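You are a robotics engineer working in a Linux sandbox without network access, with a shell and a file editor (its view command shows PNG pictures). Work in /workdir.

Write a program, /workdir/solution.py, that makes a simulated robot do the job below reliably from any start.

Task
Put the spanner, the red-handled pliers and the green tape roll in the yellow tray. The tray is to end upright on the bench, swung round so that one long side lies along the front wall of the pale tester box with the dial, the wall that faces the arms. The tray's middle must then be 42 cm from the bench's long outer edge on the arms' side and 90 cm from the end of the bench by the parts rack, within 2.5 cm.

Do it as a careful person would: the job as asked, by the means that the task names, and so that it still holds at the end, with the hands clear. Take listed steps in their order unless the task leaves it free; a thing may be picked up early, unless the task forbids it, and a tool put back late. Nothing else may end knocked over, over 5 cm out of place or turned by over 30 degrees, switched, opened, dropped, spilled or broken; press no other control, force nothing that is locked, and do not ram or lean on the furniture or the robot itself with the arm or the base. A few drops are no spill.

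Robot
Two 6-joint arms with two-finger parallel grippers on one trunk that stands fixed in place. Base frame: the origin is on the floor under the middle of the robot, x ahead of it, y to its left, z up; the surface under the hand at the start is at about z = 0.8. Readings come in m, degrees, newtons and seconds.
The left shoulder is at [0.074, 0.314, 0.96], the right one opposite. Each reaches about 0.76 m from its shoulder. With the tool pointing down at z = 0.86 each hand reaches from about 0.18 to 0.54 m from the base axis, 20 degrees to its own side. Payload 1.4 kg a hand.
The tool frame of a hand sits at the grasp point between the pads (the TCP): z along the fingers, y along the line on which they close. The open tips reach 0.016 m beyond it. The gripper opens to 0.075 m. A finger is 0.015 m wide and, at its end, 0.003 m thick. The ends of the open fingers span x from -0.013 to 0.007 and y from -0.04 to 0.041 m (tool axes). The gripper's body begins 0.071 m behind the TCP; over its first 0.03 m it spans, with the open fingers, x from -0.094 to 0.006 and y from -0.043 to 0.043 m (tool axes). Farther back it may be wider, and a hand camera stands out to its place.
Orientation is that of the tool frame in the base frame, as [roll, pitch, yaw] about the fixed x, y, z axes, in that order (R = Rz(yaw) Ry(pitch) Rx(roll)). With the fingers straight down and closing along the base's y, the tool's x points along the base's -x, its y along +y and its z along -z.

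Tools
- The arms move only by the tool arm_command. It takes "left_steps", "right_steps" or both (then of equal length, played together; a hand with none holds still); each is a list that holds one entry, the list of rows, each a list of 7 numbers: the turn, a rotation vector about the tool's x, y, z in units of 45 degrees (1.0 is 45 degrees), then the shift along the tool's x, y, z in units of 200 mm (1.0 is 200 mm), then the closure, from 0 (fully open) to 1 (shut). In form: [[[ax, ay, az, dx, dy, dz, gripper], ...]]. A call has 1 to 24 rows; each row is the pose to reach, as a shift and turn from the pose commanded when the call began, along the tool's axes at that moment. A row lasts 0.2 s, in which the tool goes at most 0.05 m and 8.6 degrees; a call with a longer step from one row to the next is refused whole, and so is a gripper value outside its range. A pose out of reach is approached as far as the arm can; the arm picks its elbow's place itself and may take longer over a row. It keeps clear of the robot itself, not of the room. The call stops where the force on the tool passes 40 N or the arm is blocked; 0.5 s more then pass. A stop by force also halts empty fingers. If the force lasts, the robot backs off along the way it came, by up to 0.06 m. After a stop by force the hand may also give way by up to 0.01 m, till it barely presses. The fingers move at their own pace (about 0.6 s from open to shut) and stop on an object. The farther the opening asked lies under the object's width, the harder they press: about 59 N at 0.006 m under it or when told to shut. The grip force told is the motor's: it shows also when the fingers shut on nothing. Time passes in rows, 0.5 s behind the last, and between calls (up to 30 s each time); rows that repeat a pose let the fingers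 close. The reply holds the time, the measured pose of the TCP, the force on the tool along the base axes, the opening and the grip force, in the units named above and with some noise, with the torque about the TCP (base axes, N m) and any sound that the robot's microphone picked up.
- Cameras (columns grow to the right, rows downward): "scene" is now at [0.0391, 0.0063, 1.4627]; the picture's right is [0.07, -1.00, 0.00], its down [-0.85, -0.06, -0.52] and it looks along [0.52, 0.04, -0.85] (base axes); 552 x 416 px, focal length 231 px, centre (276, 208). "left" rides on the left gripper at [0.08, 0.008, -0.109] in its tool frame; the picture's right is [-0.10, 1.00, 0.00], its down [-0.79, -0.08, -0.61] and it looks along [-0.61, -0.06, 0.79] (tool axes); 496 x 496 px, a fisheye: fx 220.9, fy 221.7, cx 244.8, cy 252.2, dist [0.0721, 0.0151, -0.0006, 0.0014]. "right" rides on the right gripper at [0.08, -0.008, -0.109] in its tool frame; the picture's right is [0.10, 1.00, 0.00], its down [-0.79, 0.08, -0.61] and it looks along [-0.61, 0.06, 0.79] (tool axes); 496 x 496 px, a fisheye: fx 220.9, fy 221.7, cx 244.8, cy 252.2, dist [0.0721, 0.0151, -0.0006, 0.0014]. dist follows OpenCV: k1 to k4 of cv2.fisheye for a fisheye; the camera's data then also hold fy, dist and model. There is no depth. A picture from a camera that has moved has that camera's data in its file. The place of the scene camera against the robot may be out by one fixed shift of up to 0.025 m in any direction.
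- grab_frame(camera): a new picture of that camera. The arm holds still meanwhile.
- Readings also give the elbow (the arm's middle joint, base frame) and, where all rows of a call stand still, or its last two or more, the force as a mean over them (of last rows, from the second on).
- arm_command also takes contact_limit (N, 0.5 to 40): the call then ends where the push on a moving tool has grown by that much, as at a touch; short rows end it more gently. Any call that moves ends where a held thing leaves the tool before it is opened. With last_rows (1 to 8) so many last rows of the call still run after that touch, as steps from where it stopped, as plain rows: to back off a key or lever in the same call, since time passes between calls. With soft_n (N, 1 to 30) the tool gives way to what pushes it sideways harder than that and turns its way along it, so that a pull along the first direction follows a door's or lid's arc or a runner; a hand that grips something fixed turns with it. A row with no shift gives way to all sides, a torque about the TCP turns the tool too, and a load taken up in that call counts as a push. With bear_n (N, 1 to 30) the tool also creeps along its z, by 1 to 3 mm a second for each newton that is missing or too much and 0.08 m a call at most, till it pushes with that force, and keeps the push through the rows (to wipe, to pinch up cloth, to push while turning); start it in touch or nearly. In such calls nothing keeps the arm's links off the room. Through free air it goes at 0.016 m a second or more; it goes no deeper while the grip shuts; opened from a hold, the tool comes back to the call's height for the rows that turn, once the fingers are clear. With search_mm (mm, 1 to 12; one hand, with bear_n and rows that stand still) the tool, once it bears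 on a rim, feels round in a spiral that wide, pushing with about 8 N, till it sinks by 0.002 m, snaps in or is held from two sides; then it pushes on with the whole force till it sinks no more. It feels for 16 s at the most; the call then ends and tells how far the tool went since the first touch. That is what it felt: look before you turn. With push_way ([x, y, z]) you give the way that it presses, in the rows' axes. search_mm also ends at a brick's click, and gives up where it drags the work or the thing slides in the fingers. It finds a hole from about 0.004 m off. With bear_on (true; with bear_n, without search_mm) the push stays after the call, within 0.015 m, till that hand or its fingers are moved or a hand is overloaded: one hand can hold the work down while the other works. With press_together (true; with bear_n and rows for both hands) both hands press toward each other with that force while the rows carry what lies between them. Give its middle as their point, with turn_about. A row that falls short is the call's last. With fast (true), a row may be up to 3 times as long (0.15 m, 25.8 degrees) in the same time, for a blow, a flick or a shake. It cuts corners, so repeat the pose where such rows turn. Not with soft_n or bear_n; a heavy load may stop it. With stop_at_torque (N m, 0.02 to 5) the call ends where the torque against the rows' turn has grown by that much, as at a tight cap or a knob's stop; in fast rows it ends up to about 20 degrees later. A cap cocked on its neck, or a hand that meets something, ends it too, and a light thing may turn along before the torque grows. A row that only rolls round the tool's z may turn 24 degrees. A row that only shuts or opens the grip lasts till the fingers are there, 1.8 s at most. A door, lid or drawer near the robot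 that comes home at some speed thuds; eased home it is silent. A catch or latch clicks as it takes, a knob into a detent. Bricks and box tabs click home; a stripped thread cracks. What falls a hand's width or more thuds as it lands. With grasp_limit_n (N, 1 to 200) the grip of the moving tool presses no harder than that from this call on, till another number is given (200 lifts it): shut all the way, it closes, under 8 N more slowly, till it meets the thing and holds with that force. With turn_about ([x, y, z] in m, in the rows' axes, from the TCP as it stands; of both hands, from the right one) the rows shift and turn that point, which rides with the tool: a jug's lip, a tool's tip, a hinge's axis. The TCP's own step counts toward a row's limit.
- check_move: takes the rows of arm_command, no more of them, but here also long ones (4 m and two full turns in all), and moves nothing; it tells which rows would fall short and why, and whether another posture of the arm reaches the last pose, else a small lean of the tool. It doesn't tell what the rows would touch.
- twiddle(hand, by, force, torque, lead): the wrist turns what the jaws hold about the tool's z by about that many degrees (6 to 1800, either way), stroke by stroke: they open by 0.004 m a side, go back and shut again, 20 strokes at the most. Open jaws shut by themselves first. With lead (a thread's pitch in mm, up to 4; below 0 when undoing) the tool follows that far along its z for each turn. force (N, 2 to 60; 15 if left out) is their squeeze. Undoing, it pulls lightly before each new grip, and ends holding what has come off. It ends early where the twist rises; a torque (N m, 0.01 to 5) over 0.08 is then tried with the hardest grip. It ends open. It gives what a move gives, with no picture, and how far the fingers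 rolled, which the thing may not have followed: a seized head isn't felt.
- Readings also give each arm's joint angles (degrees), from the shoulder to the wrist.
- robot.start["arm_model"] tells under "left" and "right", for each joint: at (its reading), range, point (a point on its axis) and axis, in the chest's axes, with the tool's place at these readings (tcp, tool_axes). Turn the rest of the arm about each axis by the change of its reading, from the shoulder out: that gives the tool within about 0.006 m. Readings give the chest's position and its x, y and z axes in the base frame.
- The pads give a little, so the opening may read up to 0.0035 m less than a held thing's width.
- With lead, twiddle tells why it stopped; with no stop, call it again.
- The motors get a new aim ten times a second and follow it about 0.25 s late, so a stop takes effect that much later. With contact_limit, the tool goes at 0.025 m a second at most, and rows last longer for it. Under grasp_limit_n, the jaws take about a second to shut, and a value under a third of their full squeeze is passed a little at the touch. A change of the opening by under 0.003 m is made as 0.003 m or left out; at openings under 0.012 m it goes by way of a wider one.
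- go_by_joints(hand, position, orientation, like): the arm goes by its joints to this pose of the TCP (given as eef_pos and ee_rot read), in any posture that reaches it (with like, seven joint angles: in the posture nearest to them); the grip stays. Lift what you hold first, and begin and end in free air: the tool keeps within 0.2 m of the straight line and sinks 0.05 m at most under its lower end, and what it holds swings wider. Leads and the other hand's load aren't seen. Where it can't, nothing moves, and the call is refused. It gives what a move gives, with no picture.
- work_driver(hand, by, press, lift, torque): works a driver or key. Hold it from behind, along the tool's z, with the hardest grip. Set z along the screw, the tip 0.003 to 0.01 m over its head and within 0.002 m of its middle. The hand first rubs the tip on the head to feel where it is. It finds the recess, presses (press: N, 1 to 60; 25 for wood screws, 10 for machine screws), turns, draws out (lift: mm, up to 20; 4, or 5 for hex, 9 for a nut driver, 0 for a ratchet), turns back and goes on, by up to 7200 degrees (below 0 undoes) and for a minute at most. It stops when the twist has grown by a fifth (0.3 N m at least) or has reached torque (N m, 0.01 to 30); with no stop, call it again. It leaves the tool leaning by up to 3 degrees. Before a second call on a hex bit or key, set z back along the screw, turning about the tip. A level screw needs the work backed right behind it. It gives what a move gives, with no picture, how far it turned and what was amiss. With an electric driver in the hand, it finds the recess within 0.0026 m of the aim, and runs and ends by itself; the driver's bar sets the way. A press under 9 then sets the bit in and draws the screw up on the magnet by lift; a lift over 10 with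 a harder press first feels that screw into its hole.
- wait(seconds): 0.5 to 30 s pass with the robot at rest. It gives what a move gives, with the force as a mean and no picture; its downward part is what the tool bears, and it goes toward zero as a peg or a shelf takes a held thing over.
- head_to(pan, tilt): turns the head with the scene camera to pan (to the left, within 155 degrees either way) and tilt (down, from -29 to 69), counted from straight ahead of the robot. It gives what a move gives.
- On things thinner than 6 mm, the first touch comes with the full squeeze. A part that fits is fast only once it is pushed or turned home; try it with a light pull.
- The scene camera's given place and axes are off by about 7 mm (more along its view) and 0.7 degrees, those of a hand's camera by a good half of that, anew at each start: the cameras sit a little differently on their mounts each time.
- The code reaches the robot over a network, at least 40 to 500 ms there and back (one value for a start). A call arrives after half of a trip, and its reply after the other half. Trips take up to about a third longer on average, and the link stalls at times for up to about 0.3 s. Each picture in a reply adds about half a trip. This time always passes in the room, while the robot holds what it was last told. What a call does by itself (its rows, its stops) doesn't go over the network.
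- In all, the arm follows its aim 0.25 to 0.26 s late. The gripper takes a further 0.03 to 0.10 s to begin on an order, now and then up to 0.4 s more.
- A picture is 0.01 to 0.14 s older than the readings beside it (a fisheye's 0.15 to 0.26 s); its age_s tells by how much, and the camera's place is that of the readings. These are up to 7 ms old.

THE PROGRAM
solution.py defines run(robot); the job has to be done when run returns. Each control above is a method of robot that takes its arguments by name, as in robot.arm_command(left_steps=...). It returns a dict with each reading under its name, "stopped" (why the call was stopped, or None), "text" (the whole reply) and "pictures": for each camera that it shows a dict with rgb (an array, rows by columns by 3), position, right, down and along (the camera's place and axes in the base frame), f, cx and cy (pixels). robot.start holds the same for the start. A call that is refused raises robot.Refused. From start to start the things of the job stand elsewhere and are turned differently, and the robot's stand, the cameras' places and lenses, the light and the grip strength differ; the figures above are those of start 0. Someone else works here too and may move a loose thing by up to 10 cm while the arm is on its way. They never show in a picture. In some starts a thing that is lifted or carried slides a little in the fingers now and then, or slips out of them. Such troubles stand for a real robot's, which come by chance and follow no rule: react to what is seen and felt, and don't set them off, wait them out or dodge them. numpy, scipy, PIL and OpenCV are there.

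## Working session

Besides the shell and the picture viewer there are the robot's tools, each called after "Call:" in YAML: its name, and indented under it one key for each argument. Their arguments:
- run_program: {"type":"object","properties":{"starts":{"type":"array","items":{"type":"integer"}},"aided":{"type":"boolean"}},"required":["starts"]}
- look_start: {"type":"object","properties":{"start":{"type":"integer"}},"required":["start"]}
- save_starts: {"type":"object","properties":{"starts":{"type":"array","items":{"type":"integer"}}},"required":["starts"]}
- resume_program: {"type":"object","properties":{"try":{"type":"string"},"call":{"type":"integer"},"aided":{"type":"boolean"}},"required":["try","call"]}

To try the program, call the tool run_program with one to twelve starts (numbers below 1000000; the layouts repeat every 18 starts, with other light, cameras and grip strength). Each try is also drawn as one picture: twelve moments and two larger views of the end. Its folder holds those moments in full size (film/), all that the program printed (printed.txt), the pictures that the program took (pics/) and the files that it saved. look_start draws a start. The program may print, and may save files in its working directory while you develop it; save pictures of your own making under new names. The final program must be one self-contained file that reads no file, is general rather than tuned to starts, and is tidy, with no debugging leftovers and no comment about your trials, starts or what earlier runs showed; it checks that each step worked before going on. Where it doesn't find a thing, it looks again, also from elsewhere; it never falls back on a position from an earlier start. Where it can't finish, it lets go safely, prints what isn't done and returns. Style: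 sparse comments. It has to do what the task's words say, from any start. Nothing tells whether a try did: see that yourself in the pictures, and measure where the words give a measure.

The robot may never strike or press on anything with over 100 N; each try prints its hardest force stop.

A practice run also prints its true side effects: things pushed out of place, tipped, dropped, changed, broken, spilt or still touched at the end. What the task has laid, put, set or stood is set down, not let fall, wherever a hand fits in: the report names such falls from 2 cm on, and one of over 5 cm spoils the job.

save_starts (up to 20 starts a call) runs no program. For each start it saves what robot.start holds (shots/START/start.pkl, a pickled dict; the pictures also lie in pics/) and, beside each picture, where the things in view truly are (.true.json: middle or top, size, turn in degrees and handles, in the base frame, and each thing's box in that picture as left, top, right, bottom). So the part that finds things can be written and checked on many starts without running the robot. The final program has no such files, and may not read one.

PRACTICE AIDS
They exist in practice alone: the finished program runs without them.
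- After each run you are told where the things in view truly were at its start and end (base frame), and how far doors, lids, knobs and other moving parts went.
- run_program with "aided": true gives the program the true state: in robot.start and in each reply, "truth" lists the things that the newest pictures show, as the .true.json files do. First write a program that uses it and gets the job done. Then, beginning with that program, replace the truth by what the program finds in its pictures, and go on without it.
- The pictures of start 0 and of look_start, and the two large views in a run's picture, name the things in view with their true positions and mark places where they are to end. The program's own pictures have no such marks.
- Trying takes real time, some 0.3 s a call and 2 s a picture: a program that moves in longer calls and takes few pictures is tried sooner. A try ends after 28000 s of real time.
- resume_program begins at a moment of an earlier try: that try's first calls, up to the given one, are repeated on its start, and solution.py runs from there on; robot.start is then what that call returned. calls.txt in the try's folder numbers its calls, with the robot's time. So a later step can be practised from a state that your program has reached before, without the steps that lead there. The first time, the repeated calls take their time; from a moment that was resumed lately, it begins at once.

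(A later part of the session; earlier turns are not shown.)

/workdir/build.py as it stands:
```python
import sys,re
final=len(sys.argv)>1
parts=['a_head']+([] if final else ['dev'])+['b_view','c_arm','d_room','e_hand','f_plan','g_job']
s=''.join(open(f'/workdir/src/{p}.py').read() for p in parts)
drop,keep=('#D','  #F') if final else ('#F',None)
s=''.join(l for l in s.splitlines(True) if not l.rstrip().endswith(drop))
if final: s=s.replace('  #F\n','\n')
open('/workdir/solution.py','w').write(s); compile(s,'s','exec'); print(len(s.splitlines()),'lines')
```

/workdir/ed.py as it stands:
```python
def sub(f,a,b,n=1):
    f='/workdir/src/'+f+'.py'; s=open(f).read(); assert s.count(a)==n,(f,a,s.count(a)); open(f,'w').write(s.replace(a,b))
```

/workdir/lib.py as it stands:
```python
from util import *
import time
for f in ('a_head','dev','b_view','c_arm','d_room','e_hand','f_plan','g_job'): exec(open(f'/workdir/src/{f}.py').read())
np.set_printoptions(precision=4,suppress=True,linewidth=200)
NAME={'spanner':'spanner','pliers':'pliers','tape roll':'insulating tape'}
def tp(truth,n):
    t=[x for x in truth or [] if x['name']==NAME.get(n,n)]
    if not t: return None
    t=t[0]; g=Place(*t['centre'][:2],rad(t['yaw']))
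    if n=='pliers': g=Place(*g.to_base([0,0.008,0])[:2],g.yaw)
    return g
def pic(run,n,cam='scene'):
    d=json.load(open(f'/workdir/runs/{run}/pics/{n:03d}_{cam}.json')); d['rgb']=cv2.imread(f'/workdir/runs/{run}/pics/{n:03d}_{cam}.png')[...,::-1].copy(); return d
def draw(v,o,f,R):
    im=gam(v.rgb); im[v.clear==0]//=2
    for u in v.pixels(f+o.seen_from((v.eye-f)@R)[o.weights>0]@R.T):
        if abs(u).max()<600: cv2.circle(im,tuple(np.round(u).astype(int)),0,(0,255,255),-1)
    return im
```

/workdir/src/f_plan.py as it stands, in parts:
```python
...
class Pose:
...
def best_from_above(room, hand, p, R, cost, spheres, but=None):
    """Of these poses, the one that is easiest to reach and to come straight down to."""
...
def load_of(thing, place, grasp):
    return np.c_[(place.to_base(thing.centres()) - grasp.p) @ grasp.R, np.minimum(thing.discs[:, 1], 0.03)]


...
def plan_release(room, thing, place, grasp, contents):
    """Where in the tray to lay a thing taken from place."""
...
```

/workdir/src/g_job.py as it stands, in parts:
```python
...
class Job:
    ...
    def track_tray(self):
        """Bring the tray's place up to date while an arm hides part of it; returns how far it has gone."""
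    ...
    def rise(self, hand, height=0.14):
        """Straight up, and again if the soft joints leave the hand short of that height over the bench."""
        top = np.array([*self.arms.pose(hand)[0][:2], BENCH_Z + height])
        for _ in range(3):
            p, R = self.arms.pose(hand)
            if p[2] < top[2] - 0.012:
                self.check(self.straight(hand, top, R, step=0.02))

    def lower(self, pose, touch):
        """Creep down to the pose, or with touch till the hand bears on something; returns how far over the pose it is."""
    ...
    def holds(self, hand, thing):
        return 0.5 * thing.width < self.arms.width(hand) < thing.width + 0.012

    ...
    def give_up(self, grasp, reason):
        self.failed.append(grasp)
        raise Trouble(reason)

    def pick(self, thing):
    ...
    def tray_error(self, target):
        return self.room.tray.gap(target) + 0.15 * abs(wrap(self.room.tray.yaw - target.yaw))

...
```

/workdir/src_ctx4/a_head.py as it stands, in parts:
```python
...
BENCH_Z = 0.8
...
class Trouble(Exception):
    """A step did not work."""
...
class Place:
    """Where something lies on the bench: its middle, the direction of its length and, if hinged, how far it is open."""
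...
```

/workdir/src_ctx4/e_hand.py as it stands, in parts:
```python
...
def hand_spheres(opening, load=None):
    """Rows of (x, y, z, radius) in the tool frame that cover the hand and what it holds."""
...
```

```bash
cd /workdir && for r in 56 57 62 59; do echo == $r; n=$(python3 show.py 021_start$r | grep trouble | head -1 | cut -d' ' -f1); python3 show.py 021_start$r $((n-12)) $((n+6)) | cut -c1-170; done
```

```text
== 56
80 194s l n14 [0.376 0.209 0.887] (-3 17 0) w0.0749 F[4, 1, 1] B  
81 196s l n4 [0.369 0.210 0.869] (-3 16 0) w0.0749 F[1, -1, 2]   
82 shot#15 left
83 sight#15 pliers [0.378 0.209 0.797] -3 s0.96 q1.00 e0.03
84 202s l n14 [0.374 0.209 0.827] (-3 16 0) w0.0749 F[0, 0, 2] B  
85 203s l n4 [0.374 0.209 0.816] (-3 16 0) w0.0749 F[1, 0, 2] B  
86 205s l n4 [0.374 0.209 0.812] (-3 16 0) w0.0749 F[0, 1, 6] B  
87 206s l n4 [0.374 0.209 0.812] (-3 16 0) w0.0749 F[0, 0, 6] B  
88 shot#16 left
89 sight#16 pliers [0.381 0.211 0.799] -3 s0.95 q0.94 e0.03
90 211s l n3 [0.374 0.208 0.812] (-3 16 0) w0.0486 F[0, 0, 6]   
91 213s l n9 [0.370 0.210 0.872] (-3 15 0) w0.0000 F[-1, 0, 0]  stopped in row 6 (left hand): the held thing left the tool;  stopped in row 6 (left hand): the held thing 
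92 trouble text=a move was stopped: stopped in row 6 (left hand): the held thing left the tool; the commanded pose is now the measured one
93 214s l n3 [0.370 0.210 0.872] (-3 15 0) w0.0300 F[1, 1, 0]   
94 216s l n6 [0.369 0.211 0.935] (-3 14 0) w0.0300 F[0, 1, -3]   
95 221s l n18 [0.115 0.451 1.074] (70 23 0) w0.0300 F[3, 0, 1]   
96 shot#17 scene
97 tray [0.475 -0.022 0.800] 116 s0.95 q1.00
== 57
177 373s r n3 [0.481 -0.123 0.868] (1 51 5) w0.0027 F[2, -2, 0]   
178 shot#31 scene
179 tray [0.522 -0.000 0.800] -92 s0.78 q0.80
180 slide step=[0.517 0.006 -1.574 0.800 0.000] tray=[0.522 -0.000 -1.607 0.800 0.000]
181 375s r n3 [0.480 -0.121 0.868] (1 51 5) w0.0027 F[1, -1, -1]   
182 shot#32 scene
183 tray [0.521 0.001 0.800] -92 s0.78 q0.79
184 slide step=[0.517 0.006 -1.574 0.800 0.000] tray=[0.521 0.001 -1.604 0.800 0.000]
185 379s r n12 [0.541 -0.105 0.868] (5 51 5) w0.0027 F[-7, -2, 1]   
186 shot#33 scene
187 tray [0.570 0.025 0.800] -87 s0.72 q0.77
188 slide step=[0.589 0.003 -1.593 0.800 0.000] tray=[0.570 0.025 -1.525 0.800 0.000]
189 trouble text=the tray does not follow the hand
190 381s r n3 [0.541 -0.105 0.869] (5 51 5) w0.0327 F[0, -1, -1]   right hand out of reach, approached as far as the arm can: row 1 (row 1: the arm can't take that pose f
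191 383s r n6 [0.536 -0.102 0.922] (5 50 5) w0.0327 F[0, -1, -3]   
192 385s r n3 [0.541 -0.103 0.941] (5 50 5) w0.0327 F[-3, -1, -3]   
193 391s r n24 [0.165 -0.354 1.070] (-27 29 1) w0.0327 F[-1, -2, 5]   
194 393s r n8 [0.165 -0.423 1.075] (-50 23 1) w0.0327 F[-2, 0, -4]   
== 62
182 344s r n4 [0.490 -0.135 0.865] (1 50 6) w0.0028 F[-3, -4, 0]   
183 shot#33 scene
184 tray [0.524 0.002 0.800] -92 s0.78 q0.80
185 slide step=[0.520 0.007 -1.576 0.800 0.000] tray=[0.524 0.002 -1.613 0.800 0.000]
186 345s r n3 [0.490 -0.130 0.865] (3 50 6) w0.0028 F[-2, -2, 1]   
187 shot#34 scene
188 tray [0.520 0.008 0.800] -90 s0.77 q0.80
189 slide step=[0.520 0.007 -1.576 0.800 0.000] tray=[0.520 0.008 -1.578 0.800 0.000]
190 349s r n12 [0.557 -0.116 0.864] (6 50 6) w0.0028 F[-6, -1, 1]   
191 shot#35 scene
192 tray [0.577 0.027 0.800] -86 s0.74 q0.79
193 slide step=[0.590 0.007 -1.577 0.800 0.000] tray=[0.577 0.027 -1.508 0.800 0.000]
194 trouble text=the tray does not follow the hand
195 350s r n3 [0.556 -0.113 0.865] (5 50 8) w0.0328 F[-4, -2, 1]   
196 352s r n6 [0.556 -0.115 0.925] (5 49 8) w0.0328 F[-1, -1, -3]   
197 353s r n2 [0.556 -0.115 0.941] (5 49 8) w0.0328 F[1, 0, -2]   
198 359s r n24 [0.159 -0.360 1.073] (-32 29 1) w0.0328 F[2, 2, 1]   
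199 361s r n7 [0.162 -0.419 1.075] (-49 22 1) w0.0328 F[-3, -1, -3]   
== 59
25 GRASP left [0.470 0.431 0.816] (52 0 0) c0.3
26 shift now_cost=0.0 best_cost=0.1 then=0.0 best=[0.516 0.002 -1.047 0.800 0.000]
27 85s l n3 [0.115 0.450 1.075] (70 23 0) w0.0451 F[1, 1, 3]   
28 89s l n16 [0.468 0.431 0.930] (52 0 0) w0.0451 F[-12, -4, -4]   
29 shot#5 left
30 sight#5 spanner [0.478 0.444 0.809] -130 s0.92 q0.97 e0.03
31 95s l n14 [0.477 0.438 0.888] (50 0 0) w0.0451 F[0, -1, 0] B  
32 98s l n10 [0.476 0.440 0.858] (50 0 0) w0.0451 F[-2, -2, 2] B  
33 99s l n3 [0.477 0.442 0.852] (50 0 0) w0.0451 F[2, 1, 2]   
34 shot#6 left
35 sight#6 spanner [0.527 0.467 0.803] -133 s0.38 q0.44 e0.03
36 sight#6 spanner [0.548 0.489 0.797] 47 s0.52 q0.52 e0.14
37 trouble text=the hand camera does not show the spanner
38 105s l n7 [0.474 0.441 0.928] (50 2 -1) w0.0451 F[-8, -4, -4]   
39 106s l n2 [0.476 0.441 0.939] (49 3 -1) w0.0451 F[-4, -1, -4]   
40 110s l n17 [0.114 0.453 1.076] (70 24 -1) w0.0451 F[3, 1, 2]   
41 shot#7 scene
42 tray [0.519 0.012 0.800] 115 s0.97 q1.00
```

```bash
cd /workdir && cat >> t34.py <<'E'
print([(x[0][:2],x[1],x[2],round(x[3]),round(x[4]),round(x[5],1)) for x in rows if x[4]>29 and x[1]!='021_start55'])
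E
python3 t34.py | tail -1; python3 show.py 021_start57 148 186 | grep -v "shot\|^[0-9]* tray" | cut -c1-220;  python3 show.py 021_start57 194 240 | grep -v "shot\|^[0-9]* tray" | cut -c1-150
```

```text
[('ta', '013_start1', 'r', 4, 35, np.float64(4.1)), ('ta', '013_start8', 'r', 0, 31, np.float64(4.2)), ('ta', '015_start25', 'r', 1, 33, np.float64(3.3)), ('pl', '015_start41', 'l', 3, 45, np.float64(0.1)), ('pl', '015_start41', 'l', 3, 43, np.float64(0.1)), ('pl', '015_start41', 'l', 3, 42, np.float64(0.1)), ('ta', '015_start41', 'r', -1, 40, np.float64(0.2)), ('ta', '015_start41', 'r', -1, 40, np.float64(0.2)), ('ta', '015_start41', 'r', -1, 40, np.float64(0.2)), ('ta', '015_start41', 'r', -1, 40, np.float64(0.2)), ('ta', '015_start41', 'r', -1, 40, np.float64(0.2)), ('ta', '015_start41', 'r', -1, 40, np.float64(0.2)), ('ta', '015_start41', 'r', -1, 36, np.float64(0.2)), ('ta', '015_start41', 'r', -1, 36, np.float64(0.2)), ('ta', '015_start41', 'r', -1, 36, np.float64(0.2)), ('ta', '015_start41', 'r', -1, 34, np.float64(0.3))]
148 335s r n24 [0.168 -0.342 1.074] (-22 29 0) w0.0750 F[0, 3, 0]   
149 337s r n9 [0.158 -0.419 1.076] (-50 23 0) w0.0750 F[-1, 1, -5]   
152 340s r n3 [0.159 -0.419 1.076] (-50 23 0) w0.0600 F[-2, 0, -2]   
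153 WALLGRIP right [0.548 -0.118 0.866] (25 50 9) c0.0
154 346s r n24 [0.443 -0.173 1.020] (20 40 6) w0.0600 F[-6, -2, -2]   
155 348s r n6 [0.549 -0.127 0.949] (24 49 9) w0.0600 F[-8, -2, -1]   
156 350s r n2 [0.553 -0.118 0.939] (25 51 9) w0.0600 F[2, 0, 2]   
159 354s r n14 [0.548 -0.118 0.896] (25 50 10) w0.0600 F[1, -1, 2] B  
160 356s r n7 [0.548 -0.118 0.875] (25 50 10) w0.0600 F[1, -1, 2] B  
161 358s r n3 [0.548 -0.119 0.867] (25 50 9) w0.0600 F[0, 0, 2]   
162 360s r n3 [0.549 -0.118 0.867] (26 50 8) w0.0027 F[0, 0, 3]   
165 362s r n5 [0.548 -0.119 0.867] (29 51 7) w0.0027 F[2, 3, 2]   
168 slide step=[0.517 0.006 -1.137 0.800 0.000] tray=[0.522 0.014 -1.146 0.800 0.000]
169 368s r n21 [0.493 -0.135 0.868] (7 52 5) w0.0027 F[8, 3, -1]   
172 slide step=[0.518 0.006 -1.553 0.800 0.000] tray=[0.519 -0.007 -1.505 0.800 0.000]
173 371s r n5 [0.482 -0.126 0.868] (1 51 5) w0.0027 F[4, 0, -1]   
176 slide step=[0.517 0.006 -1.574 0.800 0.000] tray=[0.522 -0.002 -1.598 0.800 0.000]
177 373s r n3 [0.481 -0.123 0.868] (1 51 5) w0.0027 F[2, -2, 0]   
180 slide step=[0.517 0.006 -1.574 0.800 0.000] tray=[0.522 -0.000 -1.607 0.800 0.000]
181 375s r n3 [0.480 -0.121 0.868] (1 51 5) w0.0027 F[1, -1, -1]   
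184 slide step=[0.517 0.006 -1.574 0.800 0.000] tray=[0.521 0.001 -1.604 0.800 0.000]
185 379s r n12 [0.541 -0.105 0.868] (5 51 5) w0.0027 F[-7, -2, 1]   
194 393s r n8 [0.165 -0.423 1.075] (-50 23 1) w0.0327 F[-2, 0, -4]   
197 396s r n3 [0.165 -0.423 1.077] (-50 23 1) w0.0597 F[-2, 0, -2]   
198 WALLGRIP right [0.546 -0.112 0.866] (3 50 9) c0.0
199 402s r n24 [0.415 -0.163 1.025] (11 38 3) w0.0597 F[1, 0, 1]   
200 404s r n7 [0.543 -0.117 0.946] (3 50 9) w0.0597 F[-5, -2, 0]   
201 406s r n2 [0.552 -0.112 0.939] (3 51 10) w0.0597 F[0, -1, 2]   
204 410s r n14 [0.546 -0.112 0.895] (2 50 10) w0.0597 F[4, 1, 2] B  
205 412s r n7 [0.546 -0.112 0.875] (3 50 9) w0.0597 F[1, 0, 2] B  
206 414s r n3 [0.546 -0.112 0.866] (3 50 9) w0.0597 F[0, 0, 2]   
207 416s r n3 [0.547 -0.111 0.868] (4 51 9) w0.0027 F[1, 0, 3]   
210 418s r n4 [0.542 -0.121 0.868] (4 51 9) w0.0027 F[4, 4, 2]   
213 slide step=[0.570 0.005 -1.574 0.800 0.000] tray=[0.573 0.009 -1.584 0.800 0.000]
214 422s r n12 [0.606 -0.134 0.868] (5 51 7) w0.0027 F[-8, 0, 3]   
217 slide step=[0.642 0.007 -1.578 0.800 0.000] tray=[0.632 -0.004 -1.547 0.800 0.000]
218 425s r n8 [0.650 -0.129 0.869] (4 51 6) w0.0027 F[-11, -3, 3]   
221 slide step=[0.678 0.002 -1.566 0.800 0.000] tray=[0.679 0.001 -1.555 0.800 0.000]
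222 428s r n4 [0.667 -0.125 0.869] (3 51 6) w0.0027 F[-9, -3, 3]   
225 slide step=[0.697 0.005 -1.574 0.800 0.000] tray=[0.697 0.002 -1.570 0.800 0.000]
226 431s r n3 [0.667 -0.126 0.870] (3 51 5) w0.0327 F[0, 0, 0]   right hand out of reach, approached as far as the arm can: row 1 (row 1: the arm can'
227 433s r n6 [0.665 -0.120 0.912] (3 50 4) w0.0327 F[-2, -1, -2]   
228 434s r n3 [0.665 -0.124 0.940] (3 50 4) w0.0327 F[-6, -2, -4]   
229 440s r n24 [0.190 -0.329 1.074] (-12 28 1) w0.0327 F[1, 4, 0]   
230 443s r n11 [0.160 -0.422 1.074] (-50 23 1) w0.0327 F[-1, 0, -4]   
```

```bash
cd /workdir && python3 - <<'E'
from ed import sub
sub('f_plan','''def plan_release(room, thing, place, grasp, contents):
    """Where in the tray to lay a thing taken from place."""''','''def plan_release(room, thing, place, grasp, contents, blocked=()):
    """Where in the tray to lay a thing taken from place, away from the poses that were blocked."""''')
sub('f_plan','''    spheres = hand_spheres(thing.width + 0.015, load_of(thing, place, grasp))
    return best_from_above(room, grasp.hand, middle + change @ (grasp.p - place.foot), change @ grasp.R, cost, spheres, thing)
''','''    p = middle + change @ (grasp.p - place.foot)
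    cost += sum(8 * np.exp(-np.sum((p - old.p)**2, 1) / 0.035**2) for old in blocked)
    spheres = hand_spheres(thing.width + 0.015, load_of(thing, place, grasp))
    return best_from_above(room, grasp.hand, p, change @ grasp.R, cost, spheres, thing)
''')
sub('g_job','''    def pick(self, thing):
        place, grasp''','''    def pick(self, thing):
        """Take the thing up; returns how much too high the hand's place read when it stood on the bench."""
        place, grasp''')
sub('g_job','''        self.held = thing, Place(place.x, place.y, place.yaw), Pose(hand, np.array([*p[:2], grasp.p[2] - place.z + BENCH_Z]), R)
        self.rise(hand)

    def put(self):
        thing, place, grasp = self.held
        for _ in range(4):
            release = plan_release(self.room, thing, place, grasp, self.contents)
''','''        height = grasp.p[2] - place.z + BENCH_Z
        self.held = thing, Place(place.x, place.y, place.yaw), Pose(hand, np.array([*p[:2], height]), R)
        self.rise(hand)
        return p[2] - height

    def put(self, misreading):
        thing, place, grasp = self.held
        blocked = []
        for _ in range(5):
            release = plan_release(self.room, thing, place, grasp, self.contents, blocked)
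''')
sub('g_job','''            down = self.track_tray() < 0.008 and self.holds(grasp.hand, thing) and self.lower(release, touch=True) < 0.035
''','''            if self.track_tray() > 0.008:
                continue
            down = self.holds(grasp.hand, thing) and self.lower(release, touch=True) - misreading < HIGHEST_PILE
''')
sub('g_job','''            self.rise(grasp.hand)
        raise Trouble(f"the {thing.name} would not go down into the tray")
''','''            blocked.append(release)
            self.rise(grasp.hand)
        self.give_up(grasp, f"the {thing.name} would not go down into the tray")
''')
sub('g_job','''            self.pick(thing)
            hand = self.held[2].hand
            self.put()
''','''            misreading = self.pick(thing)
            hand = self.held[2].hand
            self.put(misreading)
''')
sub('g_job','''TRIES = 5
''','''TRIES = 5
HIGHEST_PILE = 0.04
''')
sub('g_job','self.tray_error(step) > 0.03:','self.tray_error(step) > 0.045:')
E
python3 build.py; grep -n "" runs/021_start55/calls.txt | sed -n 100,125p | cut -c1-110
```

```text
1261 lines
100:100 273.6 s wait
101:101 273.8 s grab_frame
102:102 277.3 s arm_command
103:103 278.7 s arm_command
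104:104 279.8 s wait
105:105 279.9 s grab_frame
106:106 282.4 s arm_command
107:107 284.6 s arm_command
108:108 285.9 s arm_command
109:109 289.8 s arm_command
110:110 290.9 s arm_command
111:111 291.0 s grab_frame
112:112 294.6 s arm_command
113:113 298.1 s arm_command
114:114 301.1 s arm_command
115:115 303.1 s arm_command
116:116 304.5 s arm_command
117:117 305.6 s arm_command
118:118 305.7 s grab_frame
119:119 309.4 s arm_command
120:120 312.8 s arm_command
121:121 315.9 s arm_command
122:122 317.9 s arm_command
123:123 319.1 s arm_command
124:124 320.2 s arm_command
125:125 320.3 s grab_frame
```

```bash
cd /workdir && sed -n 88,100p runs/021_start55/calls.txt | tr '\n' ';'
```

```text
88 254.1 s arm_command;89 255.2 s wait;90 255.3 s grab_frame;91 257.8 s arm_command;92 257.9 s grab_frame;93 260.6 s arm_command;94 263.9 s arm_command;95 265.0 s wait;96 265.1 s grab_frame;97 269.2 s arm_command;98 271.3 s arm_command;99 272.5 s arm_command;100 273.6 s wait;
```

Call:
resume_program:
  try: "021_start55"
  call: 94

```text
start 55: the program ran to its end; ended at 523 s after 94 calls; force stops 0; side effects: none; picture: runs/022_start55/film.png
truly, at the start (base frame, m): spanner middle [0.401, 0.405, 0.804], turned 175.0 degrees; parts tray middle [0.52, 0.02, 0.845], turned -65.0 degrees; pliers middle [0.373, 0.254, 0.808], turned 14.0 degrees; insulating tape middle [0.476, -0.227, 0.809], turned -149.0 degrees; bench end top [0.87, 0.27, 0.8], turned -90.0 degrees; long bolt middle [0.418, -0.347, 0.893], turned -86.0 degrees; tub at the bench end middle [0.59, -0.22, 0.821], turned -90.0 degrees; finished motor middle [0.375, -0.397, 0.875], turned -86.0 degrees; pump cord middle [0.525, -0.402, 1.021]; long bolt middle [0.325, -0.354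, 0.893], turned -86.0 degrees; motor cover middle [0.375, -0.397, 0.996], turned -86.0 degrees; long bolt middle [0.32, -0.488, 0.893], turned -82.0 degrees; finished motor middle [0.373, -0.528, 0.875], turned -82.0 degrees; motor cover middle [0.373, -0.528, 0.996], turned -82.0 degrees; pump cord middle [0.554, -0.567, 0.987]; screw tub middle [0.611, -0.558, 0.817], turned -90.0 degrees
truly, at the end (base frame, m): spanner middle [0.677, 0.036, 0.808], turned -118.0 degrees; parts tray middle [0.694, 0.013, 0.845], turned -90.0 degrees; pliers middle [0.674, -0.006, 0.815], turned -67.0 degrees; insulating tape middle [0.698, 0.055, 0.827], turned -112.0 degrees; motor cover middle [0.375, -0.397, 0.996], turned -86.0 degrees; long bolt middle [0.325, -0.354, 0.893], turned -86.0 degrees; long bolt middle [0.332, -0.447, 0.893], turned -86.0 degrees; long bolt middle [0.32, -0.488, 0.893], turned -82.0 degrees; motor cover middle [0.373, -0.528, 0.996], turned -82.0 degrees; finished motor middle [0.375, -0.397, 0.875], turned -86.0 degrees; long bolt middle [0.333, -0.581, 0.893], turned -82.0 degrees; long bolt middle [0.321, -0.604, 0.893], turned -93.0 degrees; long bolt middle [0.413, -0.475, 0.893], turned -82.0 degrees; long bolt middle [0.418, -0.347, 0.893], turned -86.0 degrees; finished motor middle [0.373, -0.528, 0.875], turned -82.0 degrees; motor cover middle [0.365, -0.653, 0.996], turned -93.0 degrees
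truly, parts that move: test button slides from 0 (shut) to 4 (open) mm: -0 at the start, -0 to -0 on the way, -0 at the end
Setback: the hand camera does not show the spanner.
```

Call:
run_program:
  starts: [66,67,68,69,70,71,72,73,74,75,77,78]

```text
start 66: the program ran to its end; ended at 433 s after 175 calls; force stops 0; side effects: none; picture: runs/023_start66/film.png
truly, at the start (base frame, m): spanner middle [0.335, 0.332, 0.804], turned 2.0 degrees; parts tray middle [0.47, -0.03, 0.845], turned -65.0 degrees; pliers middle [0.421, 0.244, 0.808], turned -5.0 degrees; insulating tape middle [0.408, -0.266, 0.809], turned 177.0 degrees; bench end top [0.82, 0.22, 0.8], turned -90.0 degrees; long bolt middle [0.368, -0.397, 0.893], turned -86.0 degrees; long bolt middle [0.275, -0.404, 0.893], turned -86.0 degrees; finished motor middle [0.325, -0.447, 0.875], turned -86.0 degrees; tub at the bench end middle [0.54, -0.27, 0.821], turned -90.0 degrees; motor cover middle [0.325, -0.447, 0.996], turned -86.0 degrees; long bolt middle [0.573, 0.247, 0.898], turned -90.0 degrees; pump cord middle [0.475, -0.452, 1.021]; long bolt middle [0.573, 0.153, 0.898], turned -90.0 degrees; open motor middle [0.62, 0.38, 0.875], turned -90.0 degrees; waiting motor middle [0.62, 0.2, 0.875], turned -90.0 degrees; motor cover middle [0.62, 0.2, 0.996], turned -90.0 degrees
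truly, at the end (base frame, m): spanner middle [0.648, -0.014, 0.808], turned 51.0 degrees; parts tray middle [0.646, -0.042, 0.845], turned -90.0 degrees; pliers middle [0.644, -0.051, 0.816], turned -59.0 degrees; insulating tape middle [0.631, -0.116, 0.813], turned -18.0 degrees; motor cover middle [0.325, -0.447, 0.996], turned -86.0 degrees; long bolt middle [0.275, -0.404, 0.893], turned -86.0 degrees; long bolt middle [0.282, -0.497, 0.893], turned -86.0 degrees; long bolt middle [0.27, -0.538, 0.893], turned -82.0 degrees; motor cover middle [0.323, -0.578, 0.996], turned -82.0 degrees; finished motor middle [0.325, -0.447, 0.875], turned -86.0 degrees; long bolt middle [0.368, -0.397, 0.893], turned -86.0 degrees; long bolt middle [0.283, -0.631, 0.893], turned -82.0 degrees; finished motor middle [0.323, -0.578, 0.875], turned -82.0 degrees; long bolt middle [0.271, -0.654, 0.893], turned -93.0 degrees; pump cord middle [0.475, -0.452, 1.021]; motor cover middle [0.315, -0.703, 0.996], turned -93.0 degrees
truly, parts that move: test button slides from 0 (shut) to 4 (open) mm: -0 at the start, -0 to -0 on the way, -0 at the end
Setback: a move was stopped: stopped in row 7 (right hand): the held thing left the tool; the commanded pose is now the measured one.

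start 67: the program ran to its end; ended at 405 s after 145 calls; force stops 0; side effects: none; picture: runs/023_start67/film.png
truly, at the start (base frame, m): spanner middle [0.406, 0.373, 0.804], turned -173.0 degrees; parts tray middle [0.47, -0.03, 0.845], turned -65.0 degrees; pliers middle [0.478, 0.241, 0.808], turned 86.0 degrees; insulating tape middle [0.376, -0.323, 0.809], turned -26.0 degrees; bench end top [0.82, 0.22, 0.8], turned -90.0 degrees; long bolt middle [0.368, -0.397, 0.893], turned -86.0 degrees; tub at the bench end middle [0.54, -0.27, 0.821], turned -90.0 degrees; long bolt middle [0.275, -0.404, 0.893], turned -86.0 degrees; finished motor middle [0.325, -0.447, 0.875], turned -86.0 degrees; long bolt middle [0.573, 0.247, 0.898], turned -90.0 degrees; motor cover middle [0.325, -0.447, 0.996], turned -86.0 degrees; pump cord middle [0.475, -0.452, 1.021]; long bolt middle [0.573, 0.153, 0.898], turned -90.0 degrees; open motor middle [0.62, 0.38, 0.875], turned -90.0 degrees; waiting motor middle [0.62, 0.2, 0.875], turned -90.0 degrees; motor cover middle [0.62, 0.2, 0.996], turned -90.0 degrees
truly, at the end (base frame, m): spanner middle [0.641, -0.012, 0.808], turned -129.0 degrees; parts tray middle [0.646, -0.038, 0.845], turned -90.0 degrees; pliers middle [0.653, -0.033, 0.814], turned 121.0 degrees; insulating tape middle [0.643, -0.061, 0.833], turned 54.0 degrees; motor cover middle [0.325, -0.447, 0.996], turned -86.0 degrees; long bolt middle [0.275, -0.404, 0.893], turned -86.0 degrees; long bolt middle [0.282, -0.497, 0.893], turned -86.0 degrees; long bolt middle [0.27, -0.538, 0.893], turned -82.0 degrees; motor cover middle [0.323, -0.578, 0.996], turned -82.0 degrees; finished motor middle [0.325, -0.447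, 0.875], turned -86.0 degrees; long bolt middle [0.368, -0.397, 0.893], turned -86.0 degrees; long bolt middle [0.283, -0.631, 0.893], turned -82.0 degrees; finished motor middle [0.323, -0.578, 0.875], turned -82.0 degrees; long bolt middle [0.271, -0.654, 0.893], turned -93.0 degrees; pump cord middle [0.475, -0.452, 1.021]; motor cover middle [0.315, -0.703, 0.996], turned -93.0 degrees
truly, parts that move: tester switch turns from 0 (shut) to 44 (open) degrees: -0 at the start, -0 to -0 on the way, -0 at the end; test button slides from 0 (shut) to 4 (open) mm: -0 at the start, -0 to -0 on the way, -0 at the end

start 68: the program ran to its end; ended at 395 s after 145 calls; force stops 0; side effects: none; picture: runs/023_start68/film.png
truly, at the start (base frame, m): spanner middle [0.358, 0.392, 0.804], turned -89.0 degrees; parts tray middle [0.47, -0.03, 0.845], turned -65.0 degrees; pliers middle [0.39, 0.217, 0.808], turned 174.0 degrees; insulating tape middle [0.422, -0.291, 0.809], turned -38.0 degrees; long bolt middle [0.368, -0.397, 0.893], turned -86.0 degrees; long bolt middle [0.275, -0.404, 0.893], turned -86.0 degrees; tub at the bench end middle [0.54, -0.27, 0.821], turned -90.0 degrees; finished motor middle [0.325, -0.447, 0.875], turned -86.0 degrees; long bolt middle [0.573, 0.247, 0.898], turned -90.0 degrees; motor cover middle [0.325, -0.447, 0.996], turned -86.0 degrees; pump cord middle [0.475, -0.452, 1.021]; long bolt middle [0.573, 0.153, 0.898], turned -90.0 degrees; open motor middle [0.62, 0.38, 0.875], turned -90.0 degrees; waiting motor middle [0.62, 0.2, 0.875], turned -90.0 degrees; motor cover middle [0.62, 0.2, 0.996], turned -90.0 degrees; long bolt middle [0.667, 0.153, 0.898], turned -90.0 degrees
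truly, at the end (base frame, m): spanner middle [0.643, -0.016, 0.808], turned -132.0 degrees; parts tray middle [0.646, -0.044, 0.845], turned -90.0 degrees; pliers middle [0.657, -0.045, 0.813], turned 121.0 degrees; insulating tape middle [0.648, -0.063, 0.83], turned -133.0 degrees; motor cover middle [0.325, -0.447, 0.996], turned -86.0 degrees; long bolt middle [0.275, -0.404, 0.893], turned -86.0 degrees; long bolt middle [0.282, -0.497, 0.893], turned -86.0 degrees; long bolt middle [0.27, -0.538, 0.893], turned -82.0 degrees; motor cover middle [0.323, -0.578, 0.996], turned -82.0 degrees; finished motor middle [0.325, -0.447, 0.875], turned -86.0 degrees; long bolt middle [0.368, -0.397, 0.893], turned -86.0 degrees; long bolt middle [0.283, -0.631, 0.893], turned -82.0 degrees; finished motor middle [0.323, -0.578, 0.875], turned -82.0 degrees; long bolt middle [0.271, -0.654, 0.893], turned -93.0 degrees; pump cord middle [0.475, -0.452, 1.021]; motor cover middle [0.315, -0.703, 0.996], turned -93.0 degrees
truly, parts that move: tester switch turns from 0 (shut) to 44 (open) degrees: -0 at the start, -0 to -0 on the way, -0 at the end; test button slides from 0 (shut) to 4 (open) mm: -0 at the start, -0 to -0 on the way, -0 at the end

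start 69: the simulator could not run this start; take another

start 70: the simulator could not run this start; take another

start 71: the program ran to its end; ended at 498 s after 186 calls; force stops 0; side effects: none; picture: runs/023_start71/film.png
truly, at the start (base frame, m): spanner middle [0.358, 0.375, 0.804], turned -139.0 degrees; parts tray middle [0.47, -0.03, 0.845], turned -65.0 degrees; pliers middle [0.431, 0.191, 0.808], turned -179.0 degrees; insulating tape middle [0.431, -0.288, 0.809], turned 169.0 degrees; bench end top [0.82, 0.22, 0.8], turned -90.0 degrees; long bolt middle [0.368, -0.397, 0.893], turned -86.0 degrees; long bolt middle [0.275, -0.404, 0.893], turned -86.0 degrees; tub at the bench end middle [0.54, -0.27, 0.821], turned -90.0 degrees; finished motor middle [0.325, -0.447, 0.875], turned -86.0 degrees; long bolt middle [0.573, 0.247, 0.898], turned -90.0 degrees; motor cover middle [0.325, -0.447, 0.996], turned -86.0 degrees; pump cord middle [0.475, -0.452, 1.021]; long bolt middle [0.573, 0.153, 0.898], turned -90.0 degrees; open motor middle [0.62, 0.38, 0.875], turned -90.0 degrees; waiting motor middle [0.62, 0.2, 0.875], turned -90.0 degrees; motor cover middle [0.62, 0.2, 0.996], turned -90.0 degrees
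truly, at the end (base frame, m): spanner middle [0.618, -0.043, 0.82], turned -118.0 degrees; parts tray middle [0.646, -0.041, 0.845], turned -90.0 degrees; pliers middle [0.648, -0.055, 0.812], turned 122.0 degrees; insulating tape middle [0.66, 0.001, 0.813], turned -107.0 degrees; motor cover middle [0.325, -0.447, 0.996], turned -86.0 degrees; long bolt middle [0.275, -0.404, 0.893], turned -86.0 degrees; long bolt middle [0.282, -0.497, 0.893], turned -86.0 degrees; long bolt middle [0.27, -0.538, 0.893], turned -82.0 degrees; motor cover middle [0.323, -0.578, 0.996], turned -82.0 degrees; finished motor middle [0.325, -0.447, 0.875], turned -86.0 degrees; long bolt middle [0.368, -0.397, 0.893], turned -86.0 degrees; long bolt middle [0.283, -0.631, 0.893], turned -82.0 degrees; finished motor middle [0.323, -0.578, 0.875], turned -82.0 degrees; long bolt middle [0.271, -0.654, 0.893], turned -93.0 degrees; pump cord middle [0.475, -0.452, 1.021]; motor cover middle [0.315, -0.703, 0.996], turned -93.0 degrees
truly, parts that move: tester switch turns from 0 (shut) to 44 (open) degrees: -0 at the start, -0 to -0 on the way, -0 at the end; test button slides from 0 (shut) to 4 (open) mm: -0 at the start, -0 to -0 on the way, -0 at the end
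Setback: the hand camera does not show the spanner.
Setback: the spanner did not stay between the fingers.

start 72: the program ran to its end; ended at 382 s after 162 calls; force stops 0; side effects: none; picture: runs/023_start72/film.png
truly, at the start (base frame, m): spanner middle [0.414, 0.453, 0.804], turned -80.0 degrees; parts tray middle [0.52, 0.02, 0.845], turned -65.0 degrees; pliers middle [0.374, 0.277, 0.808], turned 3.0 degrees; insulating tape middle [0.399, -0.208, 0.809], turned -28.0 degrees; bench end top [0.87, 0.27, 0.8], turned -90.0 degrees; long bolt middle [0.418, -0.347, 0.893], turned -86.0 degrees; tub at the bench end middle [0.59, -0.22, 0.821], turned -90.0 degrees; finished motor middle [0.375, -0.397, 0.875], turned -86.0 degrees; long bolt middle [0.425, -0.44, 0.893], turned -86.0 degrees; pump cord middle [0.525, -0.402, 1.021]; long bolt middle [0.325, -0.354, 0.893], turned -86.0 degrees; motor cover middle [0.375, -0.397, 0.996], turned -86.0 degrees; long bolt middle [0.623, 0.297, 0.898], turned -90.0 degrees; long bolt middle [0.623, 0.203, 0.898], turned -90.0 degrees; long bolt middle [0.32, -0.488, 0.893], turned -82.0 degrees; finished motor middle [0.373, -0.528, 0.875], turned -82.0 degrees
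truly, at the end (base frame, m): spanner middle [0.685, 0.029, 0.808], turned -118.0 degrees; parts tray middle [0.694, 0.012, 0.845], turned -90.0 degrees; pliers middle [0.707, -0.009, 0.814], turned -68.0 degrees; insulating tape middle [0.662, -0.028, 0.819], turned -38.0 degrees; motor cover middle [0.375, -0.397, 0.996], turned -86.0 degrees; long bolt middle [0.332, -0.447, 0.893], turned -86.0 degrees; long bolt middle [0.32, -0.488, 0.893], turned -82.0 degrees; long bolt middle [0.325, -0.354, 0.893], turned -86.0 degrees; motor cover middle [0.373, -0.528, 0.996], turned -82.0 degrees; long bolt middle [0.333, -0.581, 0.893], turned -82.0 degrees; finished motor middle [0.375, -0.397, 0.875], turned -86.0 degrees; long bolt middle [0.321, -0.604, 0.893], turned -93.0 degrees; long bolt middle [0.413, -0.475, 0.893], turned -82.0 degrees; finished motor middle [0.373, -0.528, 0.875], turned -82.0 degrees; long bolt middle [0.418, -0.347, 0.893], turned -86.0 degrees; motor cover middle [0.365, -0.653, 0.996], turned -93.0 degrees
truly, parts that move: test button slides from 0 (shut) to 4 (open) mm: -0 at the start, -0 to -0 on the way, -0 at the end

start 73: the program ran to its end; ended at 376 s after 144 calls; force stops 0; side effects: none; picture: runs/023_start73/film.png
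truly, at the start (base frame, m): spanner middle [0.401, 0.405, 0.804], turned 175.0 degrees; parts tray middle [0.52, 0.02, 0.845], turned -65.0 degrees; pliers middle [0.373, 0.254, 0.808], turned 14.0 degrees; insulating tape middle [0.476, -0.227, 0.809], turned -149.0 degrees; bench end top [0.87, 0.27, 0.8], turned -90.0 degrees; long bolt middle [0.418, -0.347, 0.893], turned -86.0 degrees; tub at the bench end middle [0.59, -0.22, 0.821], turned -90.0 degrees; finished motor middle [0.375, -0.397, 0.875], turned -86.0 degrees; pump cord middle [0.525, -0.402, 1.021]; motor cover middle [0.375, -0.397, 0.996], turned -86.0 degrees; long bolt middle [0.325, -0.354, 0.893], turned -86.0 degrees; long bolt middle [0.32, -0.488, 0.893], turned -82.0 degrees; finished motor middle [0.373, -0.528, 0.875], turned -82.0 degrees; motor cover middle [0.373, -0.528, 0.996], turned -82.0 degrees; pump cord middle [0.554, -0.567, 0.987]; screw tub middle [0.611, -0.558, 0.817], turned -90.0 degrees
truly, at the end (base frame, m): spanner middle [0.681, 0.025, 0.808], turned -118.0 degrees; parts tray middle [0.696, 0.006, 0.845], turned -90.0 degrees; pliers middle [0.703, -0.012, 0.814], turned -66.0 degrees; insulating tape middle [0.696, -0.036, 0.826], turned 120.0 degrees; motor cover middle [0.375, -0.397, 0.996], turned -86.0 degrees; long bolt middle [0.325, -0.354, 0.893], turned -86.0 degrees; long bolt middle [0.332, -0.447, 0.893], turned -86.0 degrees; long bolt middle [0.32, -0.488, 0.893], turned -82.0 degrees; motor cover middle [0.373, -0.528, 0.996], turned -82.0 degrees; finished motor middle [0.375, -0.397, 0.875], turned -86.0 degrees; long bolt middle [0.333, -0.581, 0.893], turned -82.0 degrees; long bolt middle [0.321, -0.604, 0.893], turned -93.0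 degrees; long bolt middle [0.413, -0.475, 0.893], turned -82.0 degrees; long bolt middle [0.418, -0.347, 0.893], turned -86.0 degrees; finished motor middle [0.373, -0.528, 0.875], turned -82.0 degrees; motor cover middle [0.365, -0.653, 0.996], turned -93.0 degrees
truly, parts that move: tester switch turns from 0 (shut) to 44 (open) degrees: -0 at the start, -0 to -0 on the way, -0 at the end; test button slides from 0 (shut) to 4 (open) mm: -0 at the start, -0 to -0 on the way, -0 at the end

start 74: the program ran to its end; ended at 533 s after 215 calls; force stops 0; side effects: none; picture: runs/023_start74/film.png
truly, at the start (base frame, m): spanner middle [0.43, 0.353, 0.804], turned 143.0 degrees; parts tray middle [0.47, -0.03, 0.845], turned -65.0 degrees; pliers middle [0.38, 0.201, 0.808], turned -2.0 degrees; insulating tape middle [0.407, -0.27, 0.809], turned 43.0 degrees; long bolt middle [0.368, -0.397, 0.893], turned -86.0 degrees; long bolt middle [0.275, -0.404, 0.893], turned -86.0 degrees; finished motor middle [0.325, -0.447, 0.875], turned -86.0 degrees; tub at the bench end middle [0.54, -0.27, 0.821], turned -90.0 degrees; motor cover middle [0.325, -0.447, 0.996], turned -86.0 degrees; long bolt middle [0.573, 0.247, 0.898], turned -90.0 degrees; pump cord middle [0.475, -0.452, 1.021]; long bolt middle [0.573, 0.153, 0.898], turned -90.0 degrees; open motor middle [0.62, 0.38, 0.875], turned -90.0 degrees; waiting motor middle [0.62, 0.2, 0.875], turned -90.0 degrees; motor cover middle [0.62, 0.2, 0.996], turned -90.0 degrees; long bolt middle [0.667, 0.153, 0.898], turned -90.0 degrees
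truly, at the end (base frame, m): spanner middle [0.635, -0.012, 0.82], turned 130.0 degrees; parts tray middle [0.645, -0.039, 0.845], turned -89.0 degrees; pliers middle [0.623, -0.054, 0.812], turned -70.0 degrees; insulating tape middle [0.673, 0.039, 0.813], turned 3.0 degrees; motor cover middle [0.325, -0.447, 0.996], turned -86.0 degrees; long bolt middle [0.275, -0.404, 0.893], turned -86.0 degrees; long bolt middle [0.282, -0.497, 0.893], turned -86.0 degrees; long bolt middle [0.27, -0.538, 0.893], turned -82.0 degrees; motor cover middle [0.323, -0.578, 0.996], turned -82.0 degrees; finished motor middle [0.325, -0.447, 0.875], turned -86.0 degrees; long bolt middle [0.368, -0.397, 0.893], turned -86.0 degrees; long bolt middle [0.283, -0.631, 0.893], turned -82.0 degrees; finished motor middle [0.323, -0.578, 0.875], turned -82.0 degrees; long bolt middle [0.271, -0.654, 0.893], turned -93.0 degrees; pump cord middle [0.475, -0.452, 1.021]; motor cover middle [0.315, -0.703, 0.996], turned -93.0 degrees
truly, parts that move: test button slides from 0 (shut) to 4 (open) mm: -0 at the start, -0 to -0 on the way, -0 at the end
Setback: a move was stopped: stopped in row 8 (left hand): the held thing left the tool; the commanded pose is now the measured one.
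Setback: a move was stopped: stopped in row 7 (left hand): the held thing left the tool; the commanded pose is now the measured one.

start 75: the program ran to its end; ended at 355 s after 143 calls; force stops 0; side effects: none; picture: runs/023_start75/film.png
truly, at the start (base frame, m): spanner middle [0.514, 0.352, 0.804], turned -99.0 degrees; parts tray middle [0.52, 0.02, 0.845], turned -65.0 degrees; pliers middle [0.375, 0.243, 0.808], turned -14.0 degrees; insulating tape middle [0.362, -0.286, 0.809], turned -102.0 degrees; bench end top [0.87, 0.27, 0.8], turned -90.0 degrees; long bolt middle [0.418, -0.347, 0.893], turned -86.0 degrees; tub at the bench end middle [0.59, -0.22, 0.821], turned -90.0 degrees; finished motor middle [0.375, -0.397, 0.875], turned -86.0 degrees; pump cord middle [0.525, -0.402, 1.021]; long bolt middle [0.325, -0.354, 0.893], turned -86.0 degrees; motor cover middle [0.375, -0.397, 0.996], turned -86.0 degrees; long bolt middle [0.32, -0.488, 0.893], turned -82.0 degrees; finished motor middle [0.373, -0.528, 0.875], turned -82.0 degrees; motor cover middle [0.373, -0.528, 0.996], turned -82.0 degrees; pump cord middle [0.554, -0.567, 0.987]; screw tub middle [0.611, -0.558, 0.817], turned -90.0 degrees
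truly, at the end (base frame, m): spanner middle [0.689, 0.025, 0.808], turned -122.0 degrees; parts tray middle [0.694, 0.011, 0.845], turned -90.0 degrees; pliers middle [0.704, -0.005, 0.814], turned -73.0 degrees; insulating tape middle [0.712, -0.073, 0.822], turned -38.0 degrees; motor cover middle [0.375, -0.397, 0.996], turned -86.0 degrees; long bolt middle [0.332, -0.447, 0.893], turned -86.0 degrees; long bolt middle [0.32, -0.488, 0.893], turned -82.0 degrees; long bolt middle [0.325, -0.354, 0.893], turned -86.0 degrees; motor cover middle [0.373, -0.528, 0.996], turned -82.0 degrees; long bolt middle [0.333, -0.581, 0.893], turned -82.0 degrees; finished motor middle [0.375, -0.397, 0.875], turned -86.0 degrees; long bolt middle [0.321, -0.604, 0.893], turned -93.0 degrees; long bolt middle [0.413, -0.475, 0.893], turned -82.0 degrees; finished motor middle [0.373, -0.528, 0.875], turned -82.0 degrees; long bolt middle [0.418, -0.347, 0.893], turned -86.0 degrees; motor cover middle [0.365, -0.653, 0.996], turned -93.0 degrees
truly, parts that move: tester switch turns from 0 (shut) to 44 (open) degrees: -0 at the start, -0 to -0 on the way, -0 at the end; test button slides from 0 (shut) to 4 (open) mm: -0 at the start, -0 to -0 on the way, -0 at the end

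start 77: the program ran to its end; ended at 353 s after 146 calls; force stops 0; side effects: none; picture: runs/023_start77/film.png
truly, at the start (base frame, m): spanner middle [0.472, 0.439, 0.804], turned -129.0 degrees; parts tray middle [0.52, 0.02, 0.845], turned -65.0 degrees; pliers middle [0.466, 0.249, 0.808], turned -2.0 degrees; insulating tape middle [0.407, -0.224, 0.809], turned -56.0 degrees; bench end top [0.87, 0.27, 0.8], turned -90.0 degrees; long bolt middle [0.418, -0.347, 0.893], turned -86.0 degrees; tub at the bench end middle [0.59, -0.22, 0.821], turned -90.0 degrees; finished motor middle [0.375, -0.397, 0.875], turned -86.0 degrees; pump cord middle [0.525, -0.402, 1.021]; long bolt middle [0.325, -0.354, 0.893], turned -86.0 degrees; motor cover middle [0.375, -0.397, 0.996], turned -86.0 degrees; finished motor middle [0.373, -0.528, 0.875], turned -82.0 degrees; motor cover middle [0.373, -0.528, 0.996], turned -82.0 degrees; pump cord middle [0.554, -0.567, 0.987]; screw tub middle [0.611, -0.558, 0.817], turned -90.0 degrees; waiting motor's plug middle [0.782, -0.19, 0.812], turned -91.0 degrees
truly, at the end (base frame, m): spanner middle [0.687, 0.02, 0.808], turned -117.0 degrees; parts tray middle [0.695, 0.01, 0.845], turned -90.0 degrees; pliers middle [0.673, -0.011, 0.817], turned -67.0 degrees; insulating tape middle [0.715, -0.005, 0.826], turned -109.0 degrees; motor cover middle [0.375, -0.397, 0.996], turned -86.0 degrees; long bolt middle [0.32, -0.488, 0.893], turned -82.0 degrees; long bolt middle [0.332, -0.447, 0.893], turned -86.0 degrees; long bolt middle [0.325, -0.354, 0.893], turned -86.0 degrees; motor cover middle [0.373, -0.528, 0.996], turned -82.0 degrees; long bolt middle [0.333, -0.581, 0.893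], turned -82.0 degrees; long bolt middle [0.321, -0.604, 0.893], turned -93.0 degrees; finished motor middle [0.375, -0.397, 0.875], turned -86.0 degrees; long bolt middle [0.413, -0.475, 0.893], turned -82.0 degrees; finished motor middle [0.373, -0.528, 0.875], turned -82.0 degrees; long bolt middle [0.418, -0.347, 0.893], turned -86.0 degrees; motor cover middle [0.365, -0.653, 0.996], turned -93.0 degrees
truly, parts that move: tester switch turns from 0 (shut) to 44 (open) degrees: -0 at the start, -0 to -0 on the way, -0 at the end; test button slides from 0 (shut) to 4 (open) mm: -0 at the start, -0 to -0 on the way, -0 at the end

start 78: the program ran to its end; ended at 376 s after 151 calls; force stops 0; side effects: none; picture: runs/023_start78/film.png
truly, at the start (base frame, m): spanner middle [0.449, 0.426, 0.804], turned -133.0 degrees; parts tray middle [0.47, -0.03, 0.845], turned -65.0 degrees; pliers middle [0.351, 0.208, 0.808], turned -179.0 degrees; insulating tape middle [0.378, -0.3, 0.809], turned 132.0 degrees; bench end top [0.82, 0.22, 0.8], turned -90.0 degrees; long bolt middle [0.368, -0.397, 0.893], turned -86.0 degrees; long bolt middle [0.275, -0.404, 0.893], turned -86.0 degrees; tub at the bench end middle [0.54, -0.27, 0.821], turned -90.0 degrees; finished motor middle [0.325, -0.447, 0.875], turned -86.0 degrees; long bolt middle [0.573, 0.247, 0.898], turned -90.0 degrees; motor cover middle [0.325, -0.447, 0.996], turned -86.0 degrees; pump cord middle [0.475, -0.452, 1.021]; long bolt middle [0.573, 0.153, 0.898], turned -90.0 degrees; open motor middle [0.62, 0.38, 0.875], turned -90.0 degrees; waiting motor middle [0.62, 0.2, 0.875], turned -90.0 degrees; motor cover middle [0.62, 0.2, 0.996], turned -90.0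 degrees
truly, at the end (base frame, m): spanner middle [0.647, -0.016, 0.808], turned -133.0 degrees; parts tray middle [0.643, -0.042, 0.845], turned -90.0 degrees; pliers middle [0.66, -0.037, 0.814], turned 117.0 degrees; insulating tape middle [0.631, -0.072, 0.829], turned -140.0 degrees; motor cover middle [0.325, -0.447, 0.996], turned -86.0 degrees; long bolt middle [0.275, -0.404, 0.893], turned -86.0 degrees; long bolt middle [0.282, -0.497, 0.893], turned -86.0 degrees; long bolt middle [0.27, -0.538, 0.893], turned -82.0 degrees; motor cover middle [0.323, -0.578, 0.996], turned -82.0 degrees; finished motor middle [0.325, -0.447, 0.875], turned -86.0 degrees; long bolt middle [0.368, -0.397, 0.893], turned -86.0 degrees; finished motor middle [0.323, -0.578, 0.875], turned -82.0 degrees; pump cord middle [0.475, -0.452, 1.021]; motor cover middle [0.315, -0.703, 0.996], turned -93.0 degrees; finished motor middle [0.315, -0.703, 0.875], turned -93.0 degrees; pump cord middle [0.504, -0.617, 0.987]
truly, parts that move: tester switch turns from 0 (shut) to 44 (open) degrees: -0 at the start, -0 to -0 on the way, -0 at the end; test button slides from 0 (shut) to 4 (open) mm: -0 at the start, -0 to -0 on the way, -0 at the end
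```

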